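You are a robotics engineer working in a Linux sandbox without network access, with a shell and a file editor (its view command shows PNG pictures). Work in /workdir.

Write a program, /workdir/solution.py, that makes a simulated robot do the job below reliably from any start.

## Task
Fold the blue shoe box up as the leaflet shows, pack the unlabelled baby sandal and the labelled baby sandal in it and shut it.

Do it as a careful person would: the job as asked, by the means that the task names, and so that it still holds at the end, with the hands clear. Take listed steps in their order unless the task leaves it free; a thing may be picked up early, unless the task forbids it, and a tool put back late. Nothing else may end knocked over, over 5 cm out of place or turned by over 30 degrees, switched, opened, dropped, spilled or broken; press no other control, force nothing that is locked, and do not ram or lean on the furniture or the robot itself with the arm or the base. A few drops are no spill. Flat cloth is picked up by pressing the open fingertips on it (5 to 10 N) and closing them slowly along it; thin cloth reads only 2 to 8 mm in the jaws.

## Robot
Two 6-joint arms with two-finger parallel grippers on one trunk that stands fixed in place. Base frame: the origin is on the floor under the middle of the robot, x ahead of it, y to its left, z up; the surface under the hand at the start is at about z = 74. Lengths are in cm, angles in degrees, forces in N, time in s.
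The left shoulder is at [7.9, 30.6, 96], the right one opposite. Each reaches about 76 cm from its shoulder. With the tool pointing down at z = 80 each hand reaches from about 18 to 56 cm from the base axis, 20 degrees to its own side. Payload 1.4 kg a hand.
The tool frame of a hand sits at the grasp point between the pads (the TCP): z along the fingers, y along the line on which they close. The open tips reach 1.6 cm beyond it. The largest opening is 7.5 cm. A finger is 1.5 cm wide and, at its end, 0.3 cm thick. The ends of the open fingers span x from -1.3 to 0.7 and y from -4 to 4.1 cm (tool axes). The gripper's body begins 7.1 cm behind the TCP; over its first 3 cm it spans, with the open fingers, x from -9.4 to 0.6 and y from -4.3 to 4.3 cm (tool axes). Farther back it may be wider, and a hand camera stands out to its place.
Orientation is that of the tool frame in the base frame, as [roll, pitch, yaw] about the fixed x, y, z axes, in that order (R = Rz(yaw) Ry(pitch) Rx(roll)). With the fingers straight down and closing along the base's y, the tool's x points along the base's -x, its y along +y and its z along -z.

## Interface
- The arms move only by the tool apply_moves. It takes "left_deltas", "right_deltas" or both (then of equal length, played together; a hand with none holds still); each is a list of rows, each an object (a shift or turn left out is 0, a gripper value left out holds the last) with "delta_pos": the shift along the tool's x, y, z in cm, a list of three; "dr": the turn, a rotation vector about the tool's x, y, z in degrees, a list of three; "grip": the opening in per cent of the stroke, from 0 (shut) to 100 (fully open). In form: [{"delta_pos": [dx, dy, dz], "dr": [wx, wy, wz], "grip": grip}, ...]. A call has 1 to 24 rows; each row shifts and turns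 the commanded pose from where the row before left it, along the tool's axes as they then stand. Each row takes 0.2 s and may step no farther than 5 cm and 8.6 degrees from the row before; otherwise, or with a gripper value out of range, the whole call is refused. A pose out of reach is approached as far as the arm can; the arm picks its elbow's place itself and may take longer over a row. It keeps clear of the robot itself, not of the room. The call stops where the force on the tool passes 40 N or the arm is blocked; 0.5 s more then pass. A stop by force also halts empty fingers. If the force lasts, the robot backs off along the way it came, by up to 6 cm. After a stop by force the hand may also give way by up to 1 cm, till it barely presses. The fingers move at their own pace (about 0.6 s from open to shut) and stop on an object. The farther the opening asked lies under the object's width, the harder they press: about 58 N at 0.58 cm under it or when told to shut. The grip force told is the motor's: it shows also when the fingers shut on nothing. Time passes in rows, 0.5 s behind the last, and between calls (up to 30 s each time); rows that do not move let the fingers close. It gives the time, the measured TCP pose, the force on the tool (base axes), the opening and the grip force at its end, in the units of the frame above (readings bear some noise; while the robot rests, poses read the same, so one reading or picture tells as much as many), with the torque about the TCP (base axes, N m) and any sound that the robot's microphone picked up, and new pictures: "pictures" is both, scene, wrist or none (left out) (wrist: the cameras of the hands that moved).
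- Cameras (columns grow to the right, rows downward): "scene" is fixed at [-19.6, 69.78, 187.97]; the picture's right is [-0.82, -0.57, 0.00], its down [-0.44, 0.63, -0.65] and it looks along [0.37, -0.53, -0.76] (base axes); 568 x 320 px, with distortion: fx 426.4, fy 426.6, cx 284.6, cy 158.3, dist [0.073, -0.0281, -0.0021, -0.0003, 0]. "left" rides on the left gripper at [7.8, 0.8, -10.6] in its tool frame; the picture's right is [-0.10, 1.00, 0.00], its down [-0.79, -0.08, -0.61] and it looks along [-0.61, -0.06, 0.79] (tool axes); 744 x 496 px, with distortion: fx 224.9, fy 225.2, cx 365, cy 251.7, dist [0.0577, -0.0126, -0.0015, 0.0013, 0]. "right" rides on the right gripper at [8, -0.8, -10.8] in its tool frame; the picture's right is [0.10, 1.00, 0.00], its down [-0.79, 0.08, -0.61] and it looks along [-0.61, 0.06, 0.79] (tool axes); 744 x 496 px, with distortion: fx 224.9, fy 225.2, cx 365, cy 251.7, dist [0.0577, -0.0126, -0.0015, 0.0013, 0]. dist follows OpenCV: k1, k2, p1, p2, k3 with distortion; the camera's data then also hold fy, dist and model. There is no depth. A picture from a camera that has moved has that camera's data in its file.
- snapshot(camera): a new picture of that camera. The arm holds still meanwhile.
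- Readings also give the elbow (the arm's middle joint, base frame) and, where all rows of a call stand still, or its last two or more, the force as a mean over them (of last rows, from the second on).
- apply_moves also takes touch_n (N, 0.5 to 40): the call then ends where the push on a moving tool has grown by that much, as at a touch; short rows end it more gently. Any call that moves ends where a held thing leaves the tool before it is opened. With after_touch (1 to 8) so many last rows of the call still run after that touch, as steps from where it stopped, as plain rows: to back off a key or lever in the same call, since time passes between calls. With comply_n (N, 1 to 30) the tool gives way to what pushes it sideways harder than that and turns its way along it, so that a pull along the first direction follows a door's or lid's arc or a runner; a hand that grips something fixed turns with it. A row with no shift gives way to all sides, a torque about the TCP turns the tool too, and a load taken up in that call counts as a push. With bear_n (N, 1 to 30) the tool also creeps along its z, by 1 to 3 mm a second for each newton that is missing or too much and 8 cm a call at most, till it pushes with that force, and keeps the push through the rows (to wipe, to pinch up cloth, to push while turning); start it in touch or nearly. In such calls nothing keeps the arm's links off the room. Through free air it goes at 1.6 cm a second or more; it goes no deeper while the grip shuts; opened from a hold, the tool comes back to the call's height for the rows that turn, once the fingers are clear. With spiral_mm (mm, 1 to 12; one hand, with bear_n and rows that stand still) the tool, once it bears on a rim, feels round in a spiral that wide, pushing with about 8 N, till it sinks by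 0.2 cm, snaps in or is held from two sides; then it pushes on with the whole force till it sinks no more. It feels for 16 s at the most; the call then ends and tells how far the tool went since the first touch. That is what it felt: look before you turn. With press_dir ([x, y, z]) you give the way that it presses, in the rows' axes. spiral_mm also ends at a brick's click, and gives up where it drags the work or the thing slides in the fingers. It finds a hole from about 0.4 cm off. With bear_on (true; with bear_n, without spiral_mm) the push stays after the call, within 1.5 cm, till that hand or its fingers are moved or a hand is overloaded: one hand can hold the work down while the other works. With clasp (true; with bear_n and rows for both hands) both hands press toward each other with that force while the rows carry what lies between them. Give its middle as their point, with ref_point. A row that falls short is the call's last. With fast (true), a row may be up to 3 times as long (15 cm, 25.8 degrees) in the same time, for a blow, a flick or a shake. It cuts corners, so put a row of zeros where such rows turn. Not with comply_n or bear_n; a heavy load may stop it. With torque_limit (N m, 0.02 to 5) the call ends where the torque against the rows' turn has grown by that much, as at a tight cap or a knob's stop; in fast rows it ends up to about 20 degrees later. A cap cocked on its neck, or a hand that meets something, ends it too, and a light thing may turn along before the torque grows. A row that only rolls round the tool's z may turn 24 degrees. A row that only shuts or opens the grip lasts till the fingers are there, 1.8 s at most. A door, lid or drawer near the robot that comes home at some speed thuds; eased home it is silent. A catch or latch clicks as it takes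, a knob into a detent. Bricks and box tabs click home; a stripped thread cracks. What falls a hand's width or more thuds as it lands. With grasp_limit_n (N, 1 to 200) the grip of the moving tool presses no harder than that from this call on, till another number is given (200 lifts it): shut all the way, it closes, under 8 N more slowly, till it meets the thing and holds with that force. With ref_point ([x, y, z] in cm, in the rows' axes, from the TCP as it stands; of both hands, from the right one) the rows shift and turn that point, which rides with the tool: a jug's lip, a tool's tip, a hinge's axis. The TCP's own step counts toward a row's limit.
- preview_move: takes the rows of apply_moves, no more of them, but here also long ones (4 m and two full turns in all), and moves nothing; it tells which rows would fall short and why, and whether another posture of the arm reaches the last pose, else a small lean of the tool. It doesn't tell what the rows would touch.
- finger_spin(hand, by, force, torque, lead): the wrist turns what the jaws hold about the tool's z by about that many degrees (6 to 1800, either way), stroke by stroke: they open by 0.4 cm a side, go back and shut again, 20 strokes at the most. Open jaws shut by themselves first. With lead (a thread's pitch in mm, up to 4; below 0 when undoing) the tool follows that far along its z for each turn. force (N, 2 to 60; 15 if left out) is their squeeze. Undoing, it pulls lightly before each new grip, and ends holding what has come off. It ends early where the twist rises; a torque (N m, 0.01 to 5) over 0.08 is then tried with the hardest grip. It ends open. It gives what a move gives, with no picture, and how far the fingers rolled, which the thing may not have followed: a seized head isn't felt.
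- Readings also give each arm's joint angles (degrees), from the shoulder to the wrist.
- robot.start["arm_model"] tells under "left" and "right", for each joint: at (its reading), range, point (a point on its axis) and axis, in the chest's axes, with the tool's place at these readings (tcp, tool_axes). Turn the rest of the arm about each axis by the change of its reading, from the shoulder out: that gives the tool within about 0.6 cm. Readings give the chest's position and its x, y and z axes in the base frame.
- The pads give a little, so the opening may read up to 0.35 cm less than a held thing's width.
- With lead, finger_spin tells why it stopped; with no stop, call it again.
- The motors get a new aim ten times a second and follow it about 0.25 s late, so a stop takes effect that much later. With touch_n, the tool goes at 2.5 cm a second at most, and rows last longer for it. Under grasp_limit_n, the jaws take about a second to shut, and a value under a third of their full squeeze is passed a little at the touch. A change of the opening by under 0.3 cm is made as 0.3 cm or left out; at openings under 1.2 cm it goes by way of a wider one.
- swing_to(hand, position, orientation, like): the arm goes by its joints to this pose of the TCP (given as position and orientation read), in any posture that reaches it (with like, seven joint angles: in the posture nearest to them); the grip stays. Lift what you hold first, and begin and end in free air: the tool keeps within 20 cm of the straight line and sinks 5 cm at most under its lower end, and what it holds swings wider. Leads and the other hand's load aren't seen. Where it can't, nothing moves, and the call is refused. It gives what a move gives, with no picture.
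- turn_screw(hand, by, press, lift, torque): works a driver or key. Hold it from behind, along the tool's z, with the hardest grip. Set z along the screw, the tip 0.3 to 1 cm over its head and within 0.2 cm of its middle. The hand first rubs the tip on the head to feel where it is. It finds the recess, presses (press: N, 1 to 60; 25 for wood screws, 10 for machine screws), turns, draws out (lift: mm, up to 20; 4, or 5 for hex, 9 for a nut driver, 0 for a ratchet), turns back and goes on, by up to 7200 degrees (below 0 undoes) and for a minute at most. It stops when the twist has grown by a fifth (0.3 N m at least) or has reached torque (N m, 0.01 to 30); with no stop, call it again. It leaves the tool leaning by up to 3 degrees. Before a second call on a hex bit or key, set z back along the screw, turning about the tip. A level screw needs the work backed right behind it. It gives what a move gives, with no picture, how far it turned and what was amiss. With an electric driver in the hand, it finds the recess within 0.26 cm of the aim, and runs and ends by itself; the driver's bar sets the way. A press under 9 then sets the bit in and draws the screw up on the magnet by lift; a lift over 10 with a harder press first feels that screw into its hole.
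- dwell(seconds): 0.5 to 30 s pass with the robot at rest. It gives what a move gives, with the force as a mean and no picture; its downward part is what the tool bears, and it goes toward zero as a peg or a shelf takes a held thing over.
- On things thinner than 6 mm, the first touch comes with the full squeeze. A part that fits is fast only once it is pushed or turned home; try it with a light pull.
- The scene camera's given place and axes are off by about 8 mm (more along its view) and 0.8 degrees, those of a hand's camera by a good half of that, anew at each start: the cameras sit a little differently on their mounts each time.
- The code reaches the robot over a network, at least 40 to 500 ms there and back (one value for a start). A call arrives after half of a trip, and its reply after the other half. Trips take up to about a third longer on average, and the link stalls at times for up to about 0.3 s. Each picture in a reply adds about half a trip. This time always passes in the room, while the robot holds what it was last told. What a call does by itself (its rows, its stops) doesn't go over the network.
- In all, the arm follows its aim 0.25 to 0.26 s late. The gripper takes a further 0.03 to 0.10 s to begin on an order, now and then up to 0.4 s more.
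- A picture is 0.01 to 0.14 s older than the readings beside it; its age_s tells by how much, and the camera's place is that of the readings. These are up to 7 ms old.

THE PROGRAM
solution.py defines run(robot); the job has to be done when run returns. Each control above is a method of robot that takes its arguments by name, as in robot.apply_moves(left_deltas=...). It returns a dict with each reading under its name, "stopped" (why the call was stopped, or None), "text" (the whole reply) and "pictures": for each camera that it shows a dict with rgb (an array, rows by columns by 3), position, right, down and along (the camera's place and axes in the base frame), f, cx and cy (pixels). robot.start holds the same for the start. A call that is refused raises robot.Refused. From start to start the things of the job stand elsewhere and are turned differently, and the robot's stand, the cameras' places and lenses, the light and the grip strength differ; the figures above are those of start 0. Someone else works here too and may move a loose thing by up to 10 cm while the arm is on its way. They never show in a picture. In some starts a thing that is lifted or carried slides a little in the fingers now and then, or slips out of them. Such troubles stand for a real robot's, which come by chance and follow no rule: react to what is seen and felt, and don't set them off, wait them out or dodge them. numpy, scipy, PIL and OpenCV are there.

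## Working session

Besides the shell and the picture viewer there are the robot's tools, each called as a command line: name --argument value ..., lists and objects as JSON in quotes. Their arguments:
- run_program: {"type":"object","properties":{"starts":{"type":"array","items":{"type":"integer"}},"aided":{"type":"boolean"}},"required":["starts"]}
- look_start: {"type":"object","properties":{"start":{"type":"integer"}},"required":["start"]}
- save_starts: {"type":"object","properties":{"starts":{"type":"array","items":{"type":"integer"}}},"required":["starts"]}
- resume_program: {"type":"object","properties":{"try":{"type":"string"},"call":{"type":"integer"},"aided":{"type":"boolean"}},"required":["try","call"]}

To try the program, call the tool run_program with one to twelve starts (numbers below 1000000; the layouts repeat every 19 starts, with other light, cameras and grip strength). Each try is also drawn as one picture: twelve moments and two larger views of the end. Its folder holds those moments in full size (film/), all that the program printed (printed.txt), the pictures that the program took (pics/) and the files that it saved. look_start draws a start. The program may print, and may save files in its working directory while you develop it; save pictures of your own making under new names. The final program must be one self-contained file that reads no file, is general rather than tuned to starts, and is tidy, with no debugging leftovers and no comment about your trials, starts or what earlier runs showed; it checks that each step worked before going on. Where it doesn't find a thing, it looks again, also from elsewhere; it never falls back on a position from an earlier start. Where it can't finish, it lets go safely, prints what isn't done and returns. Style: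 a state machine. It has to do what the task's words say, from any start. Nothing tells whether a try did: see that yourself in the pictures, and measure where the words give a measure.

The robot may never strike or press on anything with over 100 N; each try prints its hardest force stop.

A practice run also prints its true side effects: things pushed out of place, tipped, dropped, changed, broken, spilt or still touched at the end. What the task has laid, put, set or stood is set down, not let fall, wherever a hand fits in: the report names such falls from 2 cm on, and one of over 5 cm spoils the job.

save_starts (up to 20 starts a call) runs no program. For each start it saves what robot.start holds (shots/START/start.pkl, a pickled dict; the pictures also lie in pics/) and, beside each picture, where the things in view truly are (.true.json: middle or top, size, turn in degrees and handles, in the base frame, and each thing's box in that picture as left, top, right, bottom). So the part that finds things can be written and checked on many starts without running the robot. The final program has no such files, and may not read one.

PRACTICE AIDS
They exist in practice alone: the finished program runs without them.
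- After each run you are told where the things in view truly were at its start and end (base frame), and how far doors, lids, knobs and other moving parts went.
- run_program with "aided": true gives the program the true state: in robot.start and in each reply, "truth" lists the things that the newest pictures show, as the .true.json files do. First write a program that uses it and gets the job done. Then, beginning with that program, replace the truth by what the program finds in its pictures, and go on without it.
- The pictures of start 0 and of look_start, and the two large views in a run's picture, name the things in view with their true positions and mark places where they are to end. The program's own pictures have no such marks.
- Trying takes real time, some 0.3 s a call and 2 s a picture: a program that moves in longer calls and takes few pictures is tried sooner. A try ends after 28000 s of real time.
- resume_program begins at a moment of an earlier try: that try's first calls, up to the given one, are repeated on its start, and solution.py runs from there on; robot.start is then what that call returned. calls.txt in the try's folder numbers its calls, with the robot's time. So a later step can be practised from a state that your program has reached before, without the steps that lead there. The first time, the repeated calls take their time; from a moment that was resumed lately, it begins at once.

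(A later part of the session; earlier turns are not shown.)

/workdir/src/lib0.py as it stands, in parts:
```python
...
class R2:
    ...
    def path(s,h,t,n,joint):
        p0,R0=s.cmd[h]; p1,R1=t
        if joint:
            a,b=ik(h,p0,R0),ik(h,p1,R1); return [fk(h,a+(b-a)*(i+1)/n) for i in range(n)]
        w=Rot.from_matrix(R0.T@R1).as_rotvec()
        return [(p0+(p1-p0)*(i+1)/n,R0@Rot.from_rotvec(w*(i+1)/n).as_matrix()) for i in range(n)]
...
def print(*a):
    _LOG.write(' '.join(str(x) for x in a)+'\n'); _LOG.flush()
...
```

View /workdir/runs/102_start220/film.png

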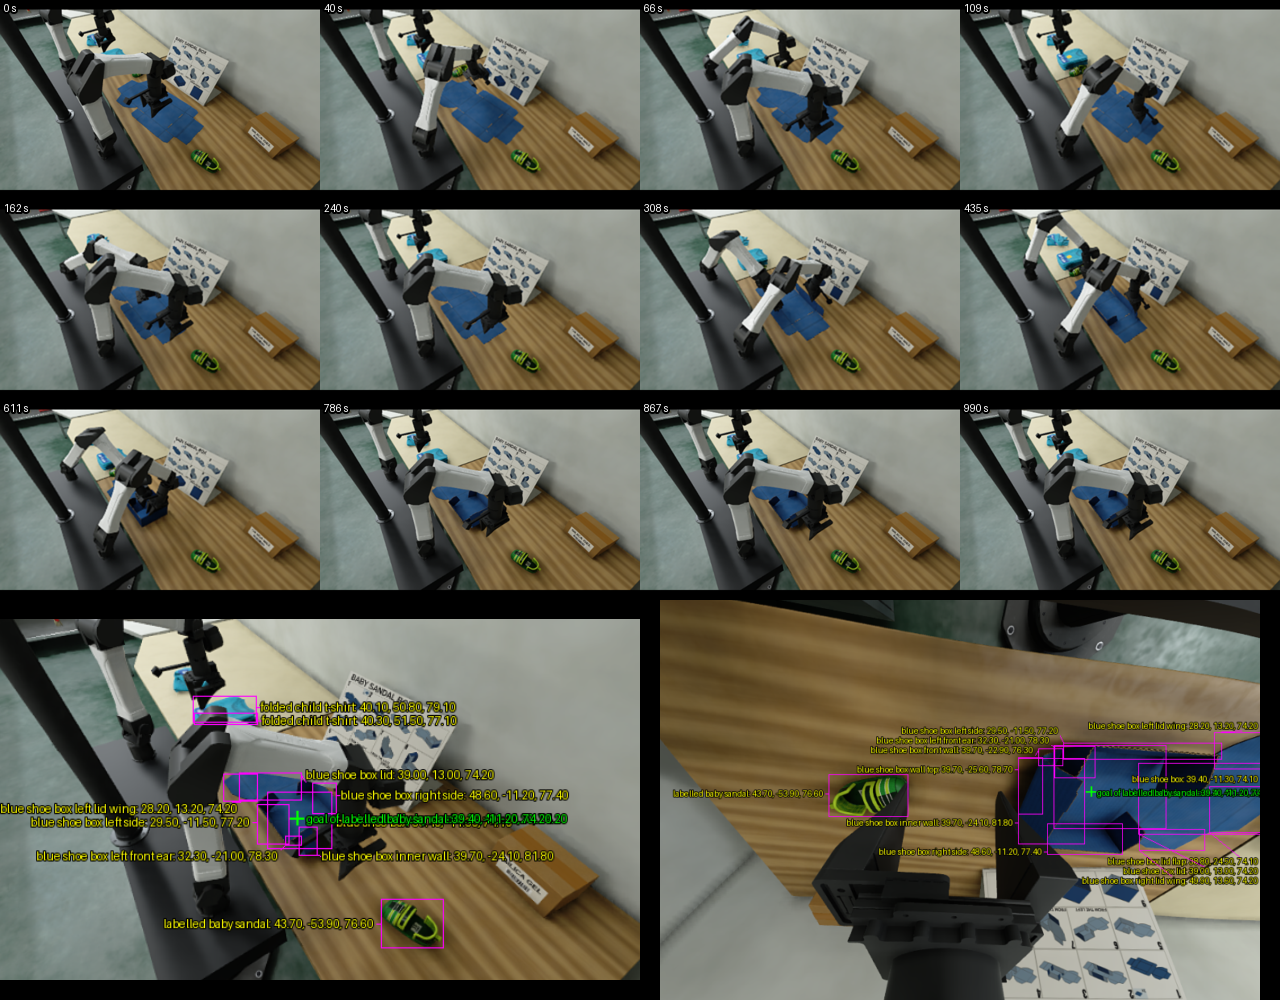

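View /workdir/v/a.png

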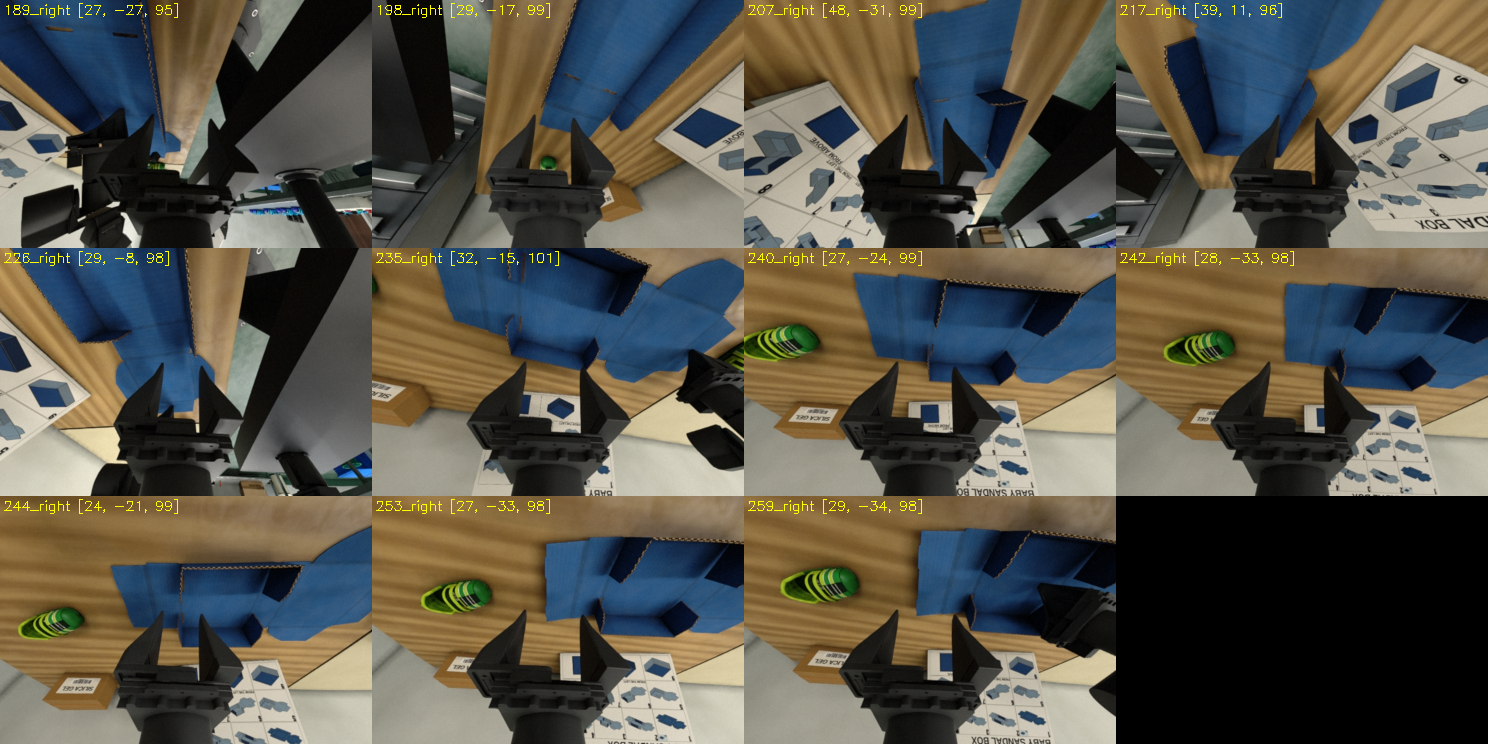

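```bash
cd /workdir && for d in runs/09[3-9]* runs/10*; do echo "$d $(stat -c '%y' $d/solution.py | cut -c12-19) $(stat -c '%y' $d/calls.txt | cut -c12-19) $(stat -c '%y' $d/film.png 2>/dev/null| cut -c12-19) $(wc -l < $d/calls.txt)"; done; grep -n "PALM\|HEEL =\|^TIP" s/a_math.py s/b_arms.py s/c_model.py | head; sed -n 1,90p s/c_model.py
```

```text
runs/093_start12 14:11:33 00:00:00 00:00:00 473
runs/093_start14 14:11:30 00:00:00 00:00:00 392
runs/093_start16 14:11:29 00:00:00 00:00:00 406
runs/093_start17 14:11:32 00:00:00 00:00:00 411
runs/094_start0 14:46:30 00:00:00 00:00:00 419
runs/094_start18 14:46:31 00:00:00 00:00:00 448
runs/094_start2 14:46:32 00:00:00 00:00:00 528
runs/094_start6 14:46:31 00:00:00 00:00:00 425
runs/095_start13 15:21:49 00:00:00 00:00:00 396
runs/095_start15 15:21:51 00:00:00 00:00:00 382
runs/095_start2 15:21:50 00:00:00 00:00:00 401
runs/095_start3 15:21:50 00:00:00 00:00:00 387
runs/096_start100 15:54:46 00:00:00 00:00:00 615
runs/096_start115 15:54:47 00:00:00 00:00:00 410
runs/096_start137 15:54:43 00:00:00 00:00:00 403
runs/096_start159 15:55:33 00:00:00 00:00:00 391
runs/096_start179 15:54:47 00:00:00 00:00:00 370
runs/097_start100 16:33:02 00:00:00 00:00:00 359
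runs/098_start100 16:56:42 00:00:00 00:00:00 364
runs/099_start100 16:58:04 00:00:00 00:00:00 364
runs/100_start100 16:59:14 00:00:00 00:00:00 362
runs/101_start100 17:02:55 00:00:00 00:00:00 370
runs/102_start199 17:06:37 00:00:00 00:00:00 374
runs/102_start220 17:06:35 00:00:00 00:00:00 402
runs/102_start238 17:06:40 00:00:00 00:00:00 375
runs/102_start252 17:06:40 00:00:00 00:00:00 419
runs/102_start278 17:07:08 00:00:00 00:00:00 487
s/a_math.py:102:TIP, HEEL, PALM = vec(0, 0, 1.6), vec(-0.7, 0, 1.6), vec(-9.4, 0, -7.1)  # in tool axes

# ---------------------------------------------------------------- cameras

class Camera:
    def __init__(self, p, R, lens, size):
        self.p, self.R, self.lens, self.size = p, R, lens, size

    @classmethod
    def of(cls, shot):
        lens = vec(shot['f'], shot['fy'], shot['cx'], shot['cy'], *shot['dist'])
        R = np.column_stack([shot['right'], shot['down'], shot['along']])
        return cls(vec(*shot['position']), R, lens, shot['rgb'].shape[1::-1])

    def mirrored(self):
        lens = self.lens.copy()
        lens[2], lens[7] = self.size[0] - 1 - lens[2], -lens[7]
        return Camera(FLIP @ self.p, FLIP @ self.R * vec(-1, 1, 1), lens, self.size)

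    def moved(self, change):
        return Camera(self.p + change[:3], from_rotvec(change[3:6]) @ self.R, self.lens, self.size)

    def on(self, p, R):
        """This camera, carried by a frame with the pose p, R."""
        return Camera(p + R @ self.p, R @ self.R, self.lens, self.size)

    def within(self, p, R):
        """This camera, expressed in a frame with the pose p, R."""
        return self.on(-R.T @ p, R.T)

    def project(self, points):
        fx, fy, cx, cy, k1, k2, p1, p2, k3 = self.lens
        local = (points - self.p) @ self.R
        x, y = np.moveaxis(local[..., :2] / np.maximum(local[..., 2:], 1e-3), -1, 0)
        r2 = np.minimum(x * x + y * y, 4.5)
        gain = 1 + r2 * (k1 + r2 * (k2 + r2 * k3))
        return np.stack([(x * gain + 2 * p1 * x * y + p2 * (r2 + 2 * x * x)) * fx + cx,
                         (y * gain + 2 * p2 * x * y + p1 * (r2 + 2 * y * y)) * fy + cy], -1)

    def rays(self, pixels):
        fx, fy, cx, cy = self.lens[:4]
        matrix = np.array([[fx, 0, cx], [0, fy, cy], [0, 0, 1]])
        flat = cv2.undistortPointsIter(np.asarray(pixels, float).reshape(-1, 1, 2), matrix,
                                       self.lens[4:], None, None, (3, 30, 1e-7)).reshape(-1, 2)
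        return np.column_stack([flat, np.ones(len(flat))]) @ self.R.T


# ---------------------------------------------------------------- the box

CARD = 0.17


def both_halves(*corners):
    return list(corners) + [(-x, y) for x, y in corners[::-1]]


def make_panels():
    """Name: (parent, outward direction, corners) on the flat blank; the hinge is at corner 0.

    The base's hinge is the edge on which the tray tips forward.
    """
    panels = {
        'base': (None, (0, 1), both_halves((8.62, -9.05), (8.62, 9.06))),
        'front wall': ('base', (0, -1), both_halves((8.6, -9.05), (8.6, -15.7))),
        'wall top': ('front wall', (0, -1), both_halves((8.35, -15.7), (8.35, -16.3))),
        'inner wall': ('wall top', (0, -1), both_halves((8.35, -16.3), (8.0, -22.8))),
        'back wall': ('base', (0, 1), both_halves((8.6, 9.06), (8.6, 15.72))),
        'lid': ('back wall', (0, 1), both_halves((8.23, 15.72), (8.23, 32.98))),
        'flap': ('lid', (0, 1), both_halves((7.9, 32.98), (6.7, 38.9)))}
    side = [(8.62, -8.73), (15.3, -8.73), (15.3, 8.73), (8.62, 8.73)]
    ear = [(8.9, 8.76), (15.2, 8.76), (15.2, 12.95), (14.35, 14.76), (8.9, 14.76)]
    wing = [(8.23, 16.15), (9.4, 16.45), (10.6, 17.3), (11.8, 18.6), (13.0, 20.4), (14.2, 22.7),
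            (14.2, 30.2), (8.23, 32.6)]
    for name, sx in (('near', -1), ('far', 1)):
        panels[name + ' side'] = ('base', (sx, 0), [(sx * x, y) for x, y in side])
        panels[name + ' wing'] = ('lid', (sx, 0), [(sx * x, y) for x, y in wing])
        for end, sy in (('front', -1), ('back', 1)):
            panels['%s %s ear' % (name, end)] = (name + ' side', (0, sy),
                                                 [(sx * x, sy * y) for x, y in ear])
    return panels


class Panel:
    def __init__(self, parent, out, corners):
        self.parent = parent
        self.corners = np.column_stack([corners, np.zeros(len(corners))])
        self.hinge = self.corners[0]
        self.axis = np.cross(vec(*out, 0), UP)
        sides = np.roll(self.corners, -1, 0) - self.corners
        lengths = np.linalg.norm(sides, axis=1)
        normals = np.cross(sides / lengths[:, None], UP)
```

```bash
cd /workdir && for r in runs/09[0-5]_*; do if grep -q "^## lock" $r/log.txt 2>/dev/null; then echo "== $r"; grep -E "^## (roll 8[89]|lock)|!! STOP.*lock_front|heard click.*lock" $r/log.txt | head -14 | cut -c1-150 | sed -E 's/\([0-9. -]+\) (NF|IW|NS|WT|FF|FS|FW)/\1/' ; fi; done | head -150
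```

```text
== runs/090_start10
## roll 88 140 557.6 r (-4.2 -5.1 3.7) lag (0.2 0.0 -0.7) w 4.22 NFE=90 NS=86 FBE=89 WT=44 IW=90 FW=89 NBE=86 FS=86 FFE=90
## lock 3 560.4 r (-4.7 -8.0 4.0) lag (-0.8 -0.3 -0.0) w 3.04 NFE=90 NS=86 FBE=89 WT=45 IW=101 FW=89 NBE=86 FS=86 FFE=90
!! STOP 562.0 stopped in row 2 (right hand): the held thing left the tool; the commanded pose is now the measured one [] lock_front:1358<front:1767
## lock 1.6 565.6 r (-4.9 -8.4 3.8) lag (-0.5 0.1 -0.5) w 1.6 NFE=90 NS=88 FBE=89 WT=47 IW=118 FW=90 NBE=86 FS=88 FFE=90
## lock 0 567.6 r (-4.9 -8.8 3.8) lag (-0.6 0.5 -0.4) w 0.68 NFE=90 NS=88 FBE=89 WT=55 IW=124 FW=90 NBE=86 FS=88 FFE=90
## lock 1.05 570.1 r (-5.6 -8.8 2.4) lag (-3.8 -0.3 -3.7) w 1.06 NFE=90 NS=88 FBE=89 WT=69 IW=108 FW=90 NBE=86 FS=88 FFE=90
## lock 0 575.2 r (-5.6 -8.9 2.4) lag (-3.8 -0.2 -3.7) w 0.72 NFE=90 NS=89 FBE=89 WT=72 IW=108 FW=90 NBE=86 FS=89 FFE=90
## lock 1.05 576.6 r (-5.6 -8.9 2.3) lag (-3.8 -0.2 -3.6) w 1.02 NFE=90 NS=89 FBE=89 WT=81 IW=98 FW=90 NBE=86 FS=89 FFE=90
!! KEY 580.2 heard click, click lock_front:1362
## lock 0 582.0 r (-5.6 -8.9 2.3) lag (-3.8 -0.2 -3.6) w 0.74 NFE=90 NS=89 FBE=89 WT=87 IW=94 FW=90 NBE=86 FS=89 FFE=90
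## lock 2 583.5 r (-5.6 -9.3 2.3) lag (-3.8 0.2 -3.6) w 2.0 NFE=90 NS=89 FBE=89 WT=90 IW=91 FW=90 NBE=86 FS=89 FFE=90
## lock 3 585.3 r (-5.6 -8.6 3.5) lag (0.2 0.3 0.4) w 3.0 NFE=90 NS=89 FBE=89 WT=89 IW=91 FW=90 NBE=86 FS=89 FFE=90
== runs/090_start11
## roll 88 128 552.3 r (-3.8 -4.2 6.2) lag (-0.2 -0.3 -2.4) w 4.98 NFE=101 IW=74 WT=25 NS=83 FW=92 NBE=88 FFE=102 FBE=88 FS=83
!! STOP 556.8 stopped in row 3 (right hand): the held thing left the tool; the commanded pose is now the measured one [] lock_front:1357<front:1767
## lock 3 559.9 r (-4.2 -7.7 4.2) lag (-1.2 -0.6 -0.2) w 3.0 NFE=90 IW=110 WT=34 NS=86 FW=89 NBE=88 FFE=90 FBE=88 FS=86
## lock 1.6 562.3 r (-4.3 -8.2 4.1) lag (-1.2 -0.1 -0.7) w 1.65 NFE=90 IW=117 WT=45 NS=87 FW=90 NBE=88 FFE=90 FBE=88 FS=87
## lock 0 564.0 r (-4.3 -8.5 4.1) lag (-1.2 0.2 -0.7) w 0.67 NFE=90 IW=125 WT=55 NS=88 FW=90 NBE=88 FFE=90 FBE=88 FS=88
!! STOP 565.9 stopped in row 6 (right hand): the force on the tool passed its limit at 40 N (the readings are from after the stop); the commanded pose
== runs/090_start12
## roll 88 140 641.3 r (-4.0 -5.1 4.2) lag (0.1 0.1 -1.1) w 4.2 IW=89 WT=40 NFE=93 FW=90 NBE=87 FFE=93 NS=85 FS=85 FBE=89
!! STOP 643.7 stopped in row 2 (right hand): the held thing left the tool; the commanded pose is now the measured one [] lock_front:1357<front:1767
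## lock 3 646.6 r (-4.4 -8.0 4.2) lag (-1.0 -0.3 -0.2) w 3.02 IW=104 WT=39 NFE=90 FW=89 NBE=87 FFE=90 NS=86 FS=86 FBE=89
## lock 1.6 648.8 r (-4.5 -8.6 4.1) lag (-0.9 0.3 -0.7) w 1.23 IW=121 WT=49 NFE=90 FW=90 NBE=87 FFE=90 NS=87 FS=87 FBE=89
## lock 0 650.6 r (-4.5 -8.8 4.1) lag (-0.9 0.5 -0.7) w 0.65 IW=124 WT=55 NFE=90 FW=90 NBE=87 FFE=90 NS=88 FS=88 FBE=89
## lock 1.05 653.2 r (-5.6 -8.8 2.2) lag (-3.7 -0.3 -3.2) w 1.07 IW=108 WT=70 NFE=90 FW=90 NBE=87 FFE=90 NS=88 FS=88 FBE=89
## lock 0 658.6 r (-5.6 -8.9 2.1) lag (-3.7 -0.3 -3.1) w 0.72 IW=108 WT=72 NFE=90 FW=90 NBE=87 FFE=90 NS=89 FS=89 FBE=89
!! KEY 659.9 heard click, click lock_front:1364
## lock 1.05 659.9 r (-5.6 -8.8 2.0) lag (-3.7 -0.3 -3.0) w 1.02 IW=96 WT=83 NFE=90 FW=90 NBE=87 FFE=90 NS=89 FS=89 FBE=89
## lock 0 665.1 r (-5.5 -8.9 2.0) lag (-3.8 -0.3 -3.0) w 0.72 IW=95 WT=85 NFE=90 FW=90 NBE=87 FFE=90 NS=89 FS=89 FBE=89
## lock 2 666.7 r (-5.5 -9.0 2.1) lag (-3.8 -0.1 -3.1) w 2.02 IW=91 WT=89 NFE=90 FW=90 NBE=87 FFE=90 NS=89 FS=89 FBE=89
## lock 3 668.5 r (-5.7 -8.6 3.6) lag (0.3 0.3 0.4) w 3.02 IW=91 WT=88 NFE=90 FW=90 NBE=87 FFE=90 NS=89 FS=89 FBE=89
== runs/090_start13
## roll 88 128 559.4 r (-3.8 -4.4 4.5) lag (-0.2 -0.2 -0.7) w 4.98 IW=69 WT=52 FW=91 NFE=94 FFE=94 NBE=87 NS=85 FS=85 FBE=88
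## lock 3 563.4 r (-4.0 -7.9 3.7) lag (-1.5 -0.4 0.3) w 2.96 IW=98 WT=51 FW=89 NFE=90 FFE=90 NBE=87 NS=86 FS=86 FBE=88
## lock 1.6 565.2 r (-4.0 -8.4 3.7) lag (-1.4 0.1 -0.3) w 1.64 IW=113 WT=52 FW=90 NFE=90 FFE=90 NBE=87 NS=87 FS=87 FBE=88
## lock 0 567.1 r (-4.0 -8.7 3.7) lag (-1.4 0.5 -0.3) w 0.66 IW=124 WT=56 FW=90 NFE=90 FFE=90 NBE=87 NS=88 FS=88 FBE=88
## lock 1.05 569.7 r (-5.0 -8.7 2.1) lag (-4.3 -0.3 -3.3) w 1.04 IW=104 WT=75 FW=90 NFE=90 FFE=90 NBE=87 NS=89 FS=89 FBE=88
!! KEY 573.4 heard click, click lock_front:1362
## lock 0 575.0 r (-5.0 -8.8 2.0) lag (-4.4 -0.3 -3.2) w 0.72 IW=96 WT=85 FW=90 NFE=90 FFE=90 NBE=87 NS=89 FS=89 FBE=88
## lock 1.05 576.4 r (-5.0 -8.8 2.0) lag (-4.4 -0.3 -3.2) w 1.04 IW=94 WT=86 FW=90 NFE=90 FFE=90 NBE=87 NS=89 FS=89 FBE=88
## lock 0 581.7 r (-5.0 -8.8 1.9) lag (-4.4 -0.3 -3.1) w 0.72 IW=92 WT=89 FW=90 NFE=90 FFE=90 NBE=87 NS=89 FS=89 FBE=88
## lock 2 583.4 r (-5.1 -9.1 2.0) lag (-4.3 0.0 -3.2) w 2.0 IW=90 WT=90 FW=90 NFE=90 FFE=90 NBE=87 NS=89 FS=89 FBE=88
## lock 3 585.3 r (-5.4 -8.8 3.7) lag (-0.0 0.5 0.3) w 3.0 IW=90 WT=89 FW=90 NFE=90 FFE=90 NBE=87 NS=89 FS=89 FBE=88
== runs/092_start11
!! STOP 556.8 stopped in row 3 (right hand): the held thing left the tool; the commanded pose is now the measured one [] lock_front:1376
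## lock 3 F(1.4 1.7 1.9) 560.1 r (-4.2 -7.7 4.2) lag (-1.2 -0.6 -0.2) w 3.0 NFE=90 IW=110 WT=34 NS=86 FW=89 NBE=88 FFE=90 FBE=88 
## lock 1.6 F(0.6 -1.1 5.5) 562.4 r (-4.3 -8.2 4.1) lag (-1.2 -0.1 -0.7) w 1.68 NFE=90 IW=117 WT=45 NS=87 FW=90 NBE=88 FFE=90 FBE
## lock 0 F(2.1 -0.3 3.0) 564.1 r (-4.3 -8.5 4.0) lag (-1.1 0.2 -0.7) w 0.67 NFE=90 IW=125 WT=55 NS=88 FW=90 NBE=88 FFE=90 FBE=88
## lock 1.05 F(0.1 -0.6 24.9) 567.2 r (-5.4 -8.5 2.4) lag (-4.0 -0.4 -3.5) w 1.09 NFE=90 IW=107 WT=69 NS=88 FW=90 NBE=88 FFE=90 F
## lock 0 F(2.8 1.4 24.2) 572.8 r (-5.4 -8.7 2.4) lag (-4.0 -0.2 -3.4) w 0.76 NFE=90 IW=108 WT=72 NS=88 FW=90 NBE=88 FFE=90 FBE=8
!! KEY 574.3 heard click, click lock_front:1383
## lock 1.05 F(0.2 0.0 23.5) 574.3 r (-5.4 -8.7 2.3) lag (-4.0 -0.2 -3.3) w 1.06 NFE=90 IW=96 WT=83 NS=89 FW=90 NBE=88 FFE=90 FBE
## lock 0 F(1.9 0.6 23.5) 579.7 r (-5.4 -8.7 2.2) lag (-4.0 -0.2 -3.3) w 0.78 NFE=90 IW=91 WT=89 NS=89 FW=90 NBE=88 FFE=90 FBE=88
## lock 2 F(-0.1 -1.1 23.1) 581.5 r (-5.4 -9.1 2.2) lag (-4.0 0.2 -3.3) w 1.96 NFE=90 IW=90 WT=90 NS=89 FW=90 NBE=88 FFE=90 FBE=8
## lock 3 F(0.3 0.4 -0.7) 583.4 r (-5.8 -8.6 3.5) lag (0.4 0.3 0.5) w 2.97 NFE=90 IW=90 WT=89 NS=89 FW=90 NBE=88 FFE=90 FBE=88 FS
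== runs/093_start12
## roll 88 140 639.6 r (-4.2 -5.1 4.1) lag (0.2 0.1 -1.0) w 4.2 IW=91 WT=39 NFE=92 FW=90 NBE=88 FFE=92 NS=85 FS=85 FBE=88
## lock 3 F(-0.9 0.3 -0.4) 645.6 r (-4.4 -8.0 3.7) lag (-1.0 -0.3 0.3) w 3.0 IW=107 WT=41 NFE=90 FW=89 NBE=88 FFE=90 NS=86 FS=86 
!! STOP 647.5 stopped in row 5 (right hand): the held thing left the tool; the commanded pose is now the measured one [] lock_front:1377<front:1801
## lock 1.6 F(0.1 -2.1 2.3) 650.9 r (-4.5 -8.5 3.7) lag (-0.9 0.2 -0.3) w 1.6 IW=120 WT=45 NFE=90 FW=90 NBE=87 FFE=90 NS=88 FS=88
## lock 0 F(2.1 -2.5 2.8) 652.6 r (-4.5 -8.9 3.6) lag (-0.9 0.6 -0.2) w 0.68 IW=124 WT=55 NFE=90 FW=90 NBE=87 FFE=90 NS=88 FS=88 
## lock 1.05 F(0.3 -1.5 22.7) 656.0 r (-5.5 -8.8 2.1) lag (-3.9 -0.3 -3.3) w 1.0 IW=108 WT=70 NFE=90 FW=90 NBE=87 FFE=90 NS=88 FS
## lock 0 F(-0.2 -1.9 23.3) 661.4 r (-5.4 -8.9 2.1) lag (-3.9 -0.2 -3.3) w 0.72 IW=108 WT=72 NFE=90 FW=90 NBE=87 FFE=90 NS=89 FS=
!! KEY 662.8 heard click, click lock_front:1383
## lock 1.05 F(0.7 -1.5 21.9) 662.8 r (-5.4 -8.8 2.0) lag (-3.9 -0.4 -3.2) w 1.0 IW=97 WT=83 NFE=90 FW=90 NBE=87 FFE=90 NS=89 FS=
## lock 0 F(2.4 -0.4 22.4) 667.9 r (-5.5 -8.9 2.0) lag (-3.8 -0.2 -3.2) w 0.72 IW=96 WT=84 NFE=90 FW=90 NBE=87 FFE=90 NS=89 FS=89
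## lock 2 F(-0.1 -2.9 22.4) 669.5 r (-5.5 -9.0 2.0) lag (-3.8 -0.1 -3.1) w 2.0 IW=91 WT=89 NFE=90 FW=90 NBE=87 FFE=90 NS=89 FS=89
## lock 3 F(0.8 -0.8 -1.5) 671.3 r (-5.6 -8.6 3.5) lag (0.2 0.3 0.4) w 3.0 IW=91 WT=88 NFE=90 FW=90 NBE=87 FFE=90 NS=89 FS=89 FBE
== runs/093_start14
## roll 88 128 544.0 r (-3.6 -4.3 4.8) lag (-0.4 -0.2 -1.0) w 4.98 NFE=93 WT=37 FW=90 NS=84 IW=81 NBE=87 FFE=93 FS=84 FBE=88
!! STOP 547.7 stopped in row 3 (right hand): the held thing left the tool; the commanded pose is now the measured one [] lock_front:1376<front:1801
## lock 3 F(-0.3 1.0 1.4) 550.8 r (-4.1 -7.7 4.1) lag (-1.3 -0.6 -0.2) w 3.0 NFE=90 WT=37 FW=89 NS=86 IW=106 NBE=87 FFE=90 FS=86 
## lock 1.6 F(0.7 -0.5 4.2) 553.0 r (-4.2 -8.2 4.1) lag (-1.2 -0.1 -0.7) w 1.68 NFE=90 WT=46 FW=90 NS=87 IW=115 NBE=87 FFE=90 FS=
## lock 0 F(-1.0 -1.8 2.6) 555.0 r (-4.2 -8.5 4.0) lag (-1.2 0.2 -0.6) w 0.68 NFE=90 WT=55 FW=90 NS=88 IW=124 NBE=87 FFE=90 FS=88
## lock 1.05 F(0.6 0.1 22.7) 558.4 r (-5.5 -8.5 2.1) lag (-4.0 -0.5 -3.3) w 1.07 NFE=90 WT=69 FW=90 NS=88 IW=108 NBE=87 FFE=90 FS
## lock 0 F(0.1 -0.4 23.2) 563.7 r (-5.4 -8.7 2.1) lag (-4.0 -0.3 -3.3) w 0.74 NFE=90 WT=72 FW=90 NS=89 IW=108 NBE=87 FFE=90 FS=8
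## lock 1.05 F(1.2 -0.2 20.7) 565.1 r (-5.4 -8.6 2.0) lag (-4.0 -0.4 -3.2) w 1.04 NFE=90 WT=80 FW=90 NS=89 IW=99 NBE=87 FFE=90 FS
!! KEY 568.7 heard click, click lock_front:1381
## lock 0 F(0.4 -0.9 22.8) 570.3 r (-5.4 -8.7 1.9) lag (-4.0 -0.3 -3.1) w 0.76 NFE=90 WT=85 FW=90 NS=89 IW=96 NBE=87 FFE=90 FS=89
## lock 2 F(-0.7 -1.3 21.6) 571.9 r (-5.4 -8.9 2.0) lag (-4.0 -0.1 -3.1) w 1.95 NFE=90 WT=89 FW=90 NS=89 IW=92 NBE=87 FFE=90 FS=8
## lock 3 F(0.6 -0.5 -0.3) 573.8 r (-5.7 -8.7 3.5) lag (0.2 0.4 0.5) w 3.05 NFE=90 WT=88 FW=90 NS=89 IW=91 NBE=87 FFE=90 FS=89 FB
== runs/093_start16
## roll 88 128 598.7 r (-3.9 -4.6 6.5) lag (-0.1 0.0 -2.7) w 5.03 NFE=100 FW=92 WT=24 NS=82 IW=75 FFE=103 NBE=88 FS=83 FBE=88
## lock 3 F(0.6 0.2 3.9) 603.4 r (-4.2 -7.9 4.6) lag (-1.2 -0.4 -0.6) w 3.08 NFE=90 FW=89 WT=31 NS=85 IW=108 FFE=90 NBE=88 FS=85 
## lock 1.6 F(0.9 -0.5 6.0) 606.1 r (-4.2 -8.4 4.6) lag (-1.2 0.1 -1.2) w 1.72 NFE=90 FW=90 WT=42 NS=87 IW=116 FFE=90 NBE=88 FS=8
## lock 0 F(7.2 -0.9 4.5) 607.7 r (-4.3 -8.7 4.5) lag (-1.2 0.4 -1.1) w 0.7 NFE=90 FW=90 WT=54 NS=88 IW=125 FFE=90 NBE=88 FS=88 F
!! STOP 609.5 stopped in row 7 (right hand): the force on the tool passed its limit at 40 N (the readings are from after the stop); the commanded pose
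## lock 3 F(2.5 0.7 -0.8) 612.1 r (-5.2 -7.9 3.5) lag (-0.3 -0.4 0.5) w 2.98 NFE=90 FW=89 WT=40 NS=88 IW=110 FFE=90 NBE=88 FS=88 
## lock 1.6 F(0.9 0.0 1.2) 614.2 r (-5.2 -8.3 3.5) lag (-0.2 0.0 -0.1) w 1.62 NFE=90 FW=90 WT=44 NS=88 IW=122 FFE=90 NBE=88 FS=88
## lock 0 F(1.4 -1.5 0.5) 616.0 r (-5.2 -8.8 3.5) lag (-0.2 0.4 -0.1) w 0.69 NFE=90 FW=90 WT=55 NS=88 IW=124 FFE=90 NBE=88 FS=88 
## lock 1.05 F(-2.0 -1.3 23.2) 619.7 r (-5.7 -8.8 2.7) lag (-3.3 -0.1 -3.5) w 0.92 NFE=90 FW=90 WT=71 NS=88 IW=107 FFE=90 NBE=88 
## lock 0 F(0.7 -0.9 23.5) 624.8 r (-5.7 -8.9 2.6) lag (-3.2 0.0 -3.4) w 0.76 NFE=90 FW=90 WT=72 NS=89 IW=108 FFE=90 NBE=88 FS=89
!! KEY 626.1 heard click, click lock_front:1383
## lock 1.05 F(0.0 -1.4 22.8) 626.1 r (-5.7 -8.7 2.6) lag (-3.2 -0.1 -3.4) w 1.05 NFE=90 FW=90 WT=83 NS=89 IW=96 FFE=90 NBE=88 FS
## lock 0 F(-0.6 -1.2 22.9) 631.6 r (-5.7 -8.8 2.5) lag (-3.2 0.0 -3.3) w 0.77 NFE=90 FW=90 WT=86 NS=89 IW=95 FFE=90 NBE=88 FS=89
## lock 2 F(-0.7 -2.7 21.6) 633.2 r (-5.7 -8.9 2.5) lag (-3.2 0.1 -3.3) w 1.95 NFE=90 FW=90 WT=89 NS=89 IW=91 FFE=90 NBE=88 FS=89
== runs/093_start17
## roll 88 128 555.2 r (-4.0 -4.4 4.7) lag (-0.1 -0.2 -0.9) w 4.98 (38.8 -11.9 1.0 0.0) NBE=87 FFE=93 FW=91 WT=37 FS=84 IW=84 NS=84 NFE=93 FBE=88
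## lock 3 F(-0.7 1.6 0.8) 565.5 r (-4.4 -7.7 3.9) lag (-1.0 -0.6 0.1) w 2.94 (38.7 -11.9 1.0 0.0) NBE=87 FFE=90 FW=89 WT=37 FS=86 IW=109 NS=86 NFE=90 
## lock 1.6 F(0.2 -0.5 3.4) 567.5 r (-4.4 -8.2 3.9) lag (-1.0 -0.1 -0.5) w 1.68 (38.7 -11.9 1.0 0.0) NBE=87 FFE=90 FW=90 WT=47 FS=87 IW=116 NS=87 NFE=
## lock 0 F(2.0 -1.1 1.9) 569.2 r (-4.4 -8.5 3.8) lag (-1.0 0.2 -0.4) w 0.7 (38.7 -11.9 1.0 0.0) NBE=87 FFE=90 FW=90 WT=56 FS=88 IW=124 NS=88 NFE=90 F
## lock 1.05 F(0.7 0.6 22.2) 572.6 r (-5.3 -8.5 2.1) lag (-4.0 -0.5 -3.1) w 1.04 (38.7 -11.9 1.0 0.0) NBE=87 FFE=90 FW=90 WT=71 FS=88 IW=107 NS=88 NFE
## lock 0 F(1.1 -0.4 23.1) 577.7 r (-5.3 -8.6 2.1) lag (-4.0 -0.4 -3.1) w 0.76 (38.7 -11.9 1.0 0.0) NBE=87 FFE=90 FW=90 WT=73 FS=89 IW=107 NS=89 NFE=9
## lock 1.05 F(1.3 0.1 20.1) 579.1 r (-5.3 -8.6 2.0) lag (-4.0 -0.4 -3.0) w 1.06 (38.7 -11.9 1.0 0.0) NBE=87 FFE=90 FW=90 WT=81 FS=89 IW=98 NS=89 NFE=
!! KEY 582.6 heard click, click lock_front:1381
## lock 0 F(2.6 2.1 22.3) 584.2 r (-5.3 -8.7 2.0) lag (-4.0 -0.4 -3.0) w 0.76 (38.7 -11.9 1.0 0.0) NBE=87 FFE=90 FW=90 WT=84 FS=89 IW=96 NS=89 NFE=90 
## lock 2 F(-0.2 -1.8 20.7) 585.9 r (-5.3 -8.9 1.9) lag (-4.0 -0.2 -3.0) w 1.96 (38.7 -11.9 1.0 0.0) NBE=87 FFE=90 FW=90 WT=88 FS=89 IW=93 NS=89 NFE=9
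## lock 3 F(-0.8 -0.7 -2.5) 587.7 r (-5.6 -8.7 3.6) lag (0.2 0.4 0.4) w 2.97 (38.7 -11.9 1.0 0.0) NBE=87 FFE=90 FW=90 WT=87 FS=89 IW=92 NS=89 NFE=90 F
== runs/094_start0
## roll 88 128 691.6 r (-4.0 -4.7 6.1) lag (-0.1 0.1 -2.3) w 4.95 IW=78 WT=26 FW=91 NFE=98 FFE=100 NS=83 FS=84 FBE=87 NBE=87
## lock 3 F(-0.2 -0.6 0.9) 699.7 r (-4.4 -7.9 3.8) lag (-1.0 -0.4 0.2) w 2.97 IW=107 WT=40 FW=89 NFE=90 FFE=90 NS=86 FS=86 FBE=87
!! STOP 702.2 stopped in row 6 (right hand): the held thing left the tool; the commanded pose is now the measured one [] lock_front:1381<front:1814
!! STOP 704.0 stopped in row 3 (right hand): the held thing left the tool; the commanded pose is now the measured one [] lock_front:1381<front:1814
## lock 1.6 F(1.4 0.1 2.4) 709.1 r (-4.4 -8.4 3.8) lag (-1.0 0.1 -0.4) w 1.61 IW=118 WT=48 FW=90 NFE=90 FFE=90 NS=88 FS=88 FBE=87
## lock 0 F(1.8 0.5 3.5) 711.2 r (-4.4 -8.7 3.8) lag (-1.0 0.4 -0.4) w 0.66 IW=124 WT=55 FW=90 NFE=90 FFE=90 NS=88 FS=88 FBE=87 N
## lock 1.05 F(-0.3 -1.1 24.3) 714.8 r (-5.4 -8.6 2.4) lag (-4.1 -0.3 -3.7) w 1.08 IW=107 WT=70 FW=90 NFE=90 FFE=90 NS=88 FS=88 F
## lock 0 F(0.5 -0.7 24.5) 720.4 r (-5.4 -8.8 2.4) lag (-4.1 -0.2 -3.7) w 0.75 IW=108 WT=72 FW=90 NFE=90 FFE=90 NS=89 FS=89 FBE=8
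!! KEY 722.0 heard click, click lock_front:1387
## lock 1.05 F(0.6 -0.7 23.3) 722.0 r (-5.4 -8.7 2.2) lag (-4.1 -0.3 -3.6) w 1.03 IW=92 WT=89 FW=90 NFE=90 FFE=90 NS=89 FS=89 FBE
## lock 0 F(1.5 -0.6 24.3) 727.6 r (-5.5 -8.8 2.2) lag (-4.1 -0.2 -3.6) w 0.75 IW=90 WT=91 FW=90 NFE=90 FFE=90 NS=89 FS=89 FBE=87
## lock 2 F(1.0 -3.1 24.8) 729.7 r (-5.4 -9.1 2.2) lag (-4.1 0.1 -3.6) w 2.02 IW=89 WT=90 FW=90 NFE=91 FFE=91 NS=89 FS=89 FBE=87 
## lock 3 F(0.7 0.2 0.1) 731.8 r (-5.6 -8.6 3.5) lag (0.1 0.3 0.4) w 3.04 IW=89 WT=90 FW=90 NFE=90 FFE=90 NS=89 FS=89 FBE=87 NBE=
== runs/094_start18
## roll 89 152 767.7 r (-4.0 -5.9 4.4) lag (0.1 0.2 -2.0) w 3.49 NFE=90 NS=84 FW=90 WT=21 NBE=88 IW=111 FBE=88 FS=85 FFE=90
## lock 3 F(0.8 -0.5 4.3) 769.6 r (-4.3 -7.9 4.8) lag (-1.2 -0.4 -0.8) w 3.06 NFE=90 NS=85 FW=90 WT=27 NBE=88 IW=110 FBE=88 FS=85
## lock 1.6 F(2.6 -1.5 8.1) 772.3 r (-4.3 -8.4 4.7) lag (-1.1 0.1 -1.4) w 1.74 NFE=90 NS=86 FW=90 WT=39 NBE=88 IW=117 FBE=88 FS=8
## lock 0 F(6.3 -1.2 7.1) 773.8 r (-4.3 -8.8 4.7) lag (-1.1 0.5 -1.3) w 0.72 NFE=90 NS=87 FW=90 WT=52 NBE=88 IW=126 FBE=88 FS=87 
## lock 1.05 F(-1.6 -0.2 24.7) 777.3 r (-5.5 -8.8 2.4) lag (-4.0 -0.2 -3.7) w 1.1 NFE=90 NS=88 FW=90 WT=71 NBE=88 IW=105 FBE=88 F
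## lock 0 F(-0.6 -0.2 24.3) 782.7 r (-5.5 -9.0 2.4) lag (-4.0 0.0 -3.7) w 0.76 NFE=90 NS=88 FW=90 WT=72 NBE=88 IW=108 FBE=88 FS=8
!! KEY 784.2 heard click, click lock_front:1387
## lock 1.05 F(0.0 -0.6 22.7) 784.2 r (-5.4 -8.9 2.2) lag (-4.0 -0.1 -3.5) w 1.04 NFE=90 NS=89 FW=90 WT=85 NBE=88 IW=95 FBE=88 FS
## lock 0 F(2.0 -0.5 24.0) 789.7 r (-5.5 -9.0 2.2) lag (-4.0 -0.0 -3.5) w 0.77 NFE=90 NS=89 FW=90 WT=90 NBE=88 IW=90 FBE=88 FS=89
## lock 2 F(0.3 -1.3 24.7) 791.4 r (-5.5 -9.2 2.2) lag (-4.0 0.2 -3.5) w 1.96 NFE=91 NS=89 FW=90 WT=91 NBE=88 IW=89 FBE=88 FS=89 
## lock 3 F(1.7 0.8 -1.4) 793.3 r (-5.7 -8.6 3.6) lag (0.2 0.3 0.4) w 2.96 NFE=90 NS=89 FW=90 WT=90 NBE=88 IW=89 FBE=88 FS=89 FFE
== runs/094_start2
## roll 88 140 602.7 r (-3.8 -4.7 5.1) lag (-0.2 -0.3 -2.1) w 4.38 NFE=90 IW=103 WT=14 NBE=87 FBE=88 NS=82 FW=90 FS=85 FFE=90
!! STOP 606.4 stopped in row 6 (left hand): the held thing left the tool; the commanded pose is now the measured one [] lock_front:1380<front:1814
## lock 3 F(0.7 -0.2 4.1) 609.0 r (-4.5 -7.7 4.9) lag (-1.0 -0.6 -1.0) w 2.98 NFE=90 IW=112 WT=22 NBE=87 FBE=88 NS=85 FW=90 FS=85
## lock 1.6 F(2.0 0.2 8.2) 611.7 r (-4.5 -8.1 4.9) lag (-0.9 -0.1 -1.5) w 1.72 NFE=90 IW=118 WT=36 NBE=87 FBE=88 NS=86 FW=90 FS=8
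## lock 0 F(-2.0 3.2 7.5) 613.3 r (-4.6 -8.4 4.8) lag (-0.9 0.1 -1.4) w 0.84 NFE=90 IW=126 WT=48 NBE=87 FBE=88 NS=87 FW=90 FS=87 
## lock 1.05 F(0.1 -0.7 24.3) 616.6 r (-5.7 -8.5 2.5) lag (-3.8 -0.4 -3.8) w 1.04 NFE=90 IW=113 WT=64 NBE=87 FBE=88 NS=88 FW=90 F
## lock 0 F(0.3 -0.3 24.6) 621.8 r (-5.7 -8.7 2.4) lag (-3.8 -0.2 -3.8) w 0.76 NFE=90 IW=108 WT=72 NBE=87 FBE=88 NS=89 FW=90 FS=8
## lock 1.05 F(-1.8 0.9 24.2) 623.1 r (-5.8 -8.7 2.4) lag (-3.8 -0.2 -3.7) w 1.06 NFE=90 IW=97 WT=82 NBE=87 FBE=88 NS=89 FW=90 FS
!! KEY 626.7 heard click, click lock_front:1385
## lock 0 F(0.3 -0.8 24.6) 628.2 r (-5.8 -8.7 2.3) lag (-3.8 -0.2 -3.6) w 0.76 NFE=90 IW=91 WT=90 NBE=87 FBE=88 NS=89 FW=90 FS=89
## lock 2 F(0.1 1.2 24.5) 629.6 r (-5.8 -9.0 2.3) lag (-3.8 0.1 -3.6) w 1.96 NFE=90 IW=90 WT=90 NBE=87 FBE=88 NS=89 FW=90 FS=89 F
## lock 3 F(0.7 -0.2 -0.8) 631.4 r (-5.7 -8.6 3.5) lag (0.3 0.3 0.4) w 2.96 NFE=90 IW=90 WT=90 NBE=87 FBE=88 NS=89 FW=90 FS=89 FF
== runs/094_start6
```

```bash
cd /workdir && python3 - <<'E'
import glob,os,time,collections
R=collections.defaultdict(list)
for d in sorted(glob.glob('runs/*')):
    try: R[d[5:8]].append((os.path.getmtime(d+'/solution.py'),len(open(d+'/calls.txt').readlines()),float(open(d+'/calls.txt').readlines()[-1].split()[1])))
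    except Exception as e: pass
K=sorted(R)
for a,b in zip(K,K[1:]):
    if len(R[a])>1:
        t=[x[0] for x in R[a]]
        print(a,len(t),'starts spread',[round(x-min(t)) for x in sorted(t)],'next after %.1f min'%((min(x[0] for x in R[b])-min(t))/60),'calls',max(x[1] for x in R[a]),'simtime',max(x[2] for x in R[a]))
E
ls runs/095_start2/*.ck; grep -n "CHECKPOINT\|held\|look" runs/095_start2/log.txt | sed -n '20,60p' | cut -c1-170
```

```text
006 2 starts spread [0, 2] next after 6.8 min calls 45 simtime 141.9
059 3 starts spread [0, 0, 0] next after 14.4 min calls 136 simtime 324.0
072 4 starts spread [0, 1, 1, 1] next after 26.1 min calls 340 simtime 879.2
077 3 starts spread [0, 0, 1] next after 31.3 min calls 468 simtime 1204.7
085 4 starts spread [0, 4, 8, 10] next after 43.7 min calls 461 simtime 1186.8
086 4 starts spread [0, 11, 11, 11] next after 31.8 min calls 426 simtime 965.6
089 4 starts spread [0, 5, 6, 6] next after 1.4 min calls 8 simtime 15.0
090 4 starts spread [0, 3, 7, 10] next after 30.1 min calls 438 simtime 983.4
093 4 starts spread [0, 0, 3, 3] next after 35.0 min calls 473 simtime 1068.2
094 4 starts spread [0, 0, 1, 1] next after 35.3 min calls 528 simtime 1105.8
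095 4 starts spread [0, 1, 2, 2] next after 32.9 min calls 401 simtime 1065.7
096 5 starts spread [0, 3, 4, 5, 50] next after 38.3 min calls 615 simtime 1239.7
runs/095_start2/ajar_far5.ck
runs/095_start2/ajar_front10.ck
runs/095_start2/ajar_near7.ck
runs/095_start2/back12.ck
runs/095_start2/calibrate2.ck
runs/095_start2/ears8.ck
runs/095_start2/far_side4.ck
runs/095_start2/flap14.ck
runs/095_start2/front9.ck
runs/095_start2/lay_out3.ck
runs/095_start2/near_side6.ck
runs/095_start2/pack15.ck
runs/095_start2/rolled11.ck
runs/095_start2/search1.ck
runs/095_start2/shut16.ck
runs/095_start2/wings13.ck
35:look 20 r 288.3 243/16 e0.9   | dA  box (40.2 -12.7 2.3) err (0.9 0.3 0.3)
37:look 21 l 299.9 131/2 e0.5   | dA  box (43.6 -12.5 0.6) err (1.3 0.0 0.6)
38:## held 21 303.6 l (-11.3 4.4 0.1) lag (-4.9 6.9 -6.4) w 0.0 (42.3 -12.5 0.0 0.0) FBE=-10 FS=86 FFE=-10
40:CHECKPOINT ajar_near7 336.9 
41:look 22 l 341.0 154/16 e0.6   | dA  box (39.8 -12.7 0.6) err (1.1 -0.1 0.6)
42:## held 17 344.8 l (1.4 6.8 0.2) lag (-5.1 6.2 -6.9) w 0.0 (38.7 -12.6 0.0 0.0) FBE=-10 NS=9 FS=87 FFE=-10
43:look 23 r 348.4 98/13 e0.4  NS=7 | dA  box (39.7 -12.0 0.6) err (1.0 0.6 0.6)
46:look 24 r 373.9 226/4 e0.6  NS=80 | dA  box (40.5 -10.9 4.2) err (0.8 1.7 0.2)
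47:CHECKPOINT ears8 383.4 
48:look 25 l 385.5 122/7 e0.7   | dA NFE=-8 NBE=-8 box (40.9 -12.2 3.8) err (1.2 0.4 -0.2)
49:## held 14 389.0 l (-0.0 35.1 -0.0) lag (-0.8 0.6 -2.2) w 0.0 (39.7 -12.6 4.0 0.0) FBE=-10 NS=79 FS=86 FFE=-10
50:look 26 r 392.4 144/8 e0.7   | dA NFE=-8 NBE=-8 box (39.8 -11.9 4.3) err (0.1 0.7 0.3)
53:look 27 r 419.7 169/18 e0.7   | dA NBE=-8 NS=8 box (40.5 -12.8 3.9) err (0.9 -0.2 -0.1)
56:look 28 r 447.4 145/13 e0.4   | dA NBE=-8 NS=9 FFE=4 box (40.7 -12.6 4.1) err (1.2 0.1 0.1)
59:look 29 r 475.3 161/10 e1.2   | dA NBE=-7 NS=9 FFE=4 box (38.2 -12.5 0.5) err (-0.5 0.5 -1.5)
62:look 30 r 501.4 235/9 e0.6  NFE=85 NBE=92 FFE=83 FBE=90 | dA NBE=5 NS=8 box (38.5 -12.7 0.5) err (1.0 0.3 0.5)
63:CHECKPOINT front9 507.9 
64:look 31 r 509.9 287/34 e1.0  FW=7 WT=-6 IW=-3 | dA WT=-6 NBE=5 NS=8 FW=7 box (37.7 -12.8 0.8) err (0.2 0.2 0.8)
65:look 32 r 513.9 260/19 e1.0   | dA WT=-6 NBE=5 NS=8 FW=7 box (38.4 -12.9 1.3) err (0.9 0.1 1.3)
67:look 33 r 525.8 221/9 e0.7   | dA WT=-6 NBE=5 NS=8 FW=7 box (39.1 -12.4 0.3) err (0.9 0.3 0.3)
68:look 34 r 529.5 225/39 e0.8  FW=3 WT=-4 | dA WT=-5 NBE=5 NS=8 box (39.1 -12.6 0.4) err (0.9 0.1 0.4)
69:look 35 r 531.5 284/26 e0.9   | dA WT=-5 NBE=5 NS=8 box (39.7 -12.5 1.0) err (1.5 0.2 1.0)
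72:look 36 r 555.0 217/30 e0.8  FW=19 WT=-2 | dA NFE=6 NBE=5 NS=8 box (37.8 -11.5 6.8) err (1.0 -0.0 0.8)
73:CHECKPOINT ajar_front10 555.0 
74:look 37 l 561.2 222/13 e0.7   | dA NFE=6 NBE=5 NS=8 box (37.5 -11.6 6.8) err (0.7 -0.1 0.8)
75:## held 19 564.9 l (-0.8 4.9 0.1) lag (-4.5 7.5 -6.5) w 0.0 (36.8 -11.5 6.0 0.0) NFE=79 NBE=87 FBE=86 NS=80 FW=16 FS=87 FFE=85
76:look 38 r 566.5 199/4 e1.2  FW=20 WT=-5 | dA NFE=6 WT=-6 NBE=5 NS=8 FW=5 box (37.5 -11.6 7.9) err (0.7 -0.1 1.9)
83:CHECKPOINT rolled11 586.6 
91:!! STOP 609.1 stopped in row 10 (left hand): the held thing left the tool; the commanded pose is now the measured one [] lock_front:1384<front:1822
99:look 39 r 632.5 262/30 e0.9  FW=89 WT=90 IW=90 | dA NFE=-5 NBE=5 FFE=-6 box (37.5 -11.5 4.8) err (1.2 -0.1 -0.2)
100:CHECKPOINT back12 642.1 
101:look 40 r 644.3 397/16 e0.9   | dA NBE=6 box (37.3 -11.5 5.1) err (1.0 -0.1 0.1)
106:look 41 l 681.3 359/20 e0.8  BW=32 | dA L=5 NBE=5 box (40.0 -12.0 -6.1) err (1.4 0.2 -0.1)
107:CHECKPOINT wings13 681.3 
109:look 42 l 689.4 286/15 e0.9   | dA NBE=5 box (42.1 -17.1 21.1) err (1.4 0.4 -0.9)
112:look 43 l 723.6 318/71 e1.1   | dA NBE=5 box (42.5 -16.2 21.9) err (1.7 1.2 0.9)
116:look 44 l 758.3 403/20 e0.7  NW=87 FWi=91 | dA FWi=4 NBE=5 BW=9 box (40.1 -12.4 -19.8) err (1.4 0.4 0.2)
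117:CHECKPOINT flap14 758.3 
119:look 45 l 765.7 281/47 e1.0   | dA FWi=4 NBE=5 box (40.0 -11.1 -19.5) err (1.2 1.6 0.5)
122:look 46 l 785.8 366/28 e0.7  FL=59 | dA FL=-9 FWi=4 NBE=5 box (40.4 -12.2 -20.7) err (1.5 0.5 0.3)
124:CHECKPOINT pack15 793.4 
```

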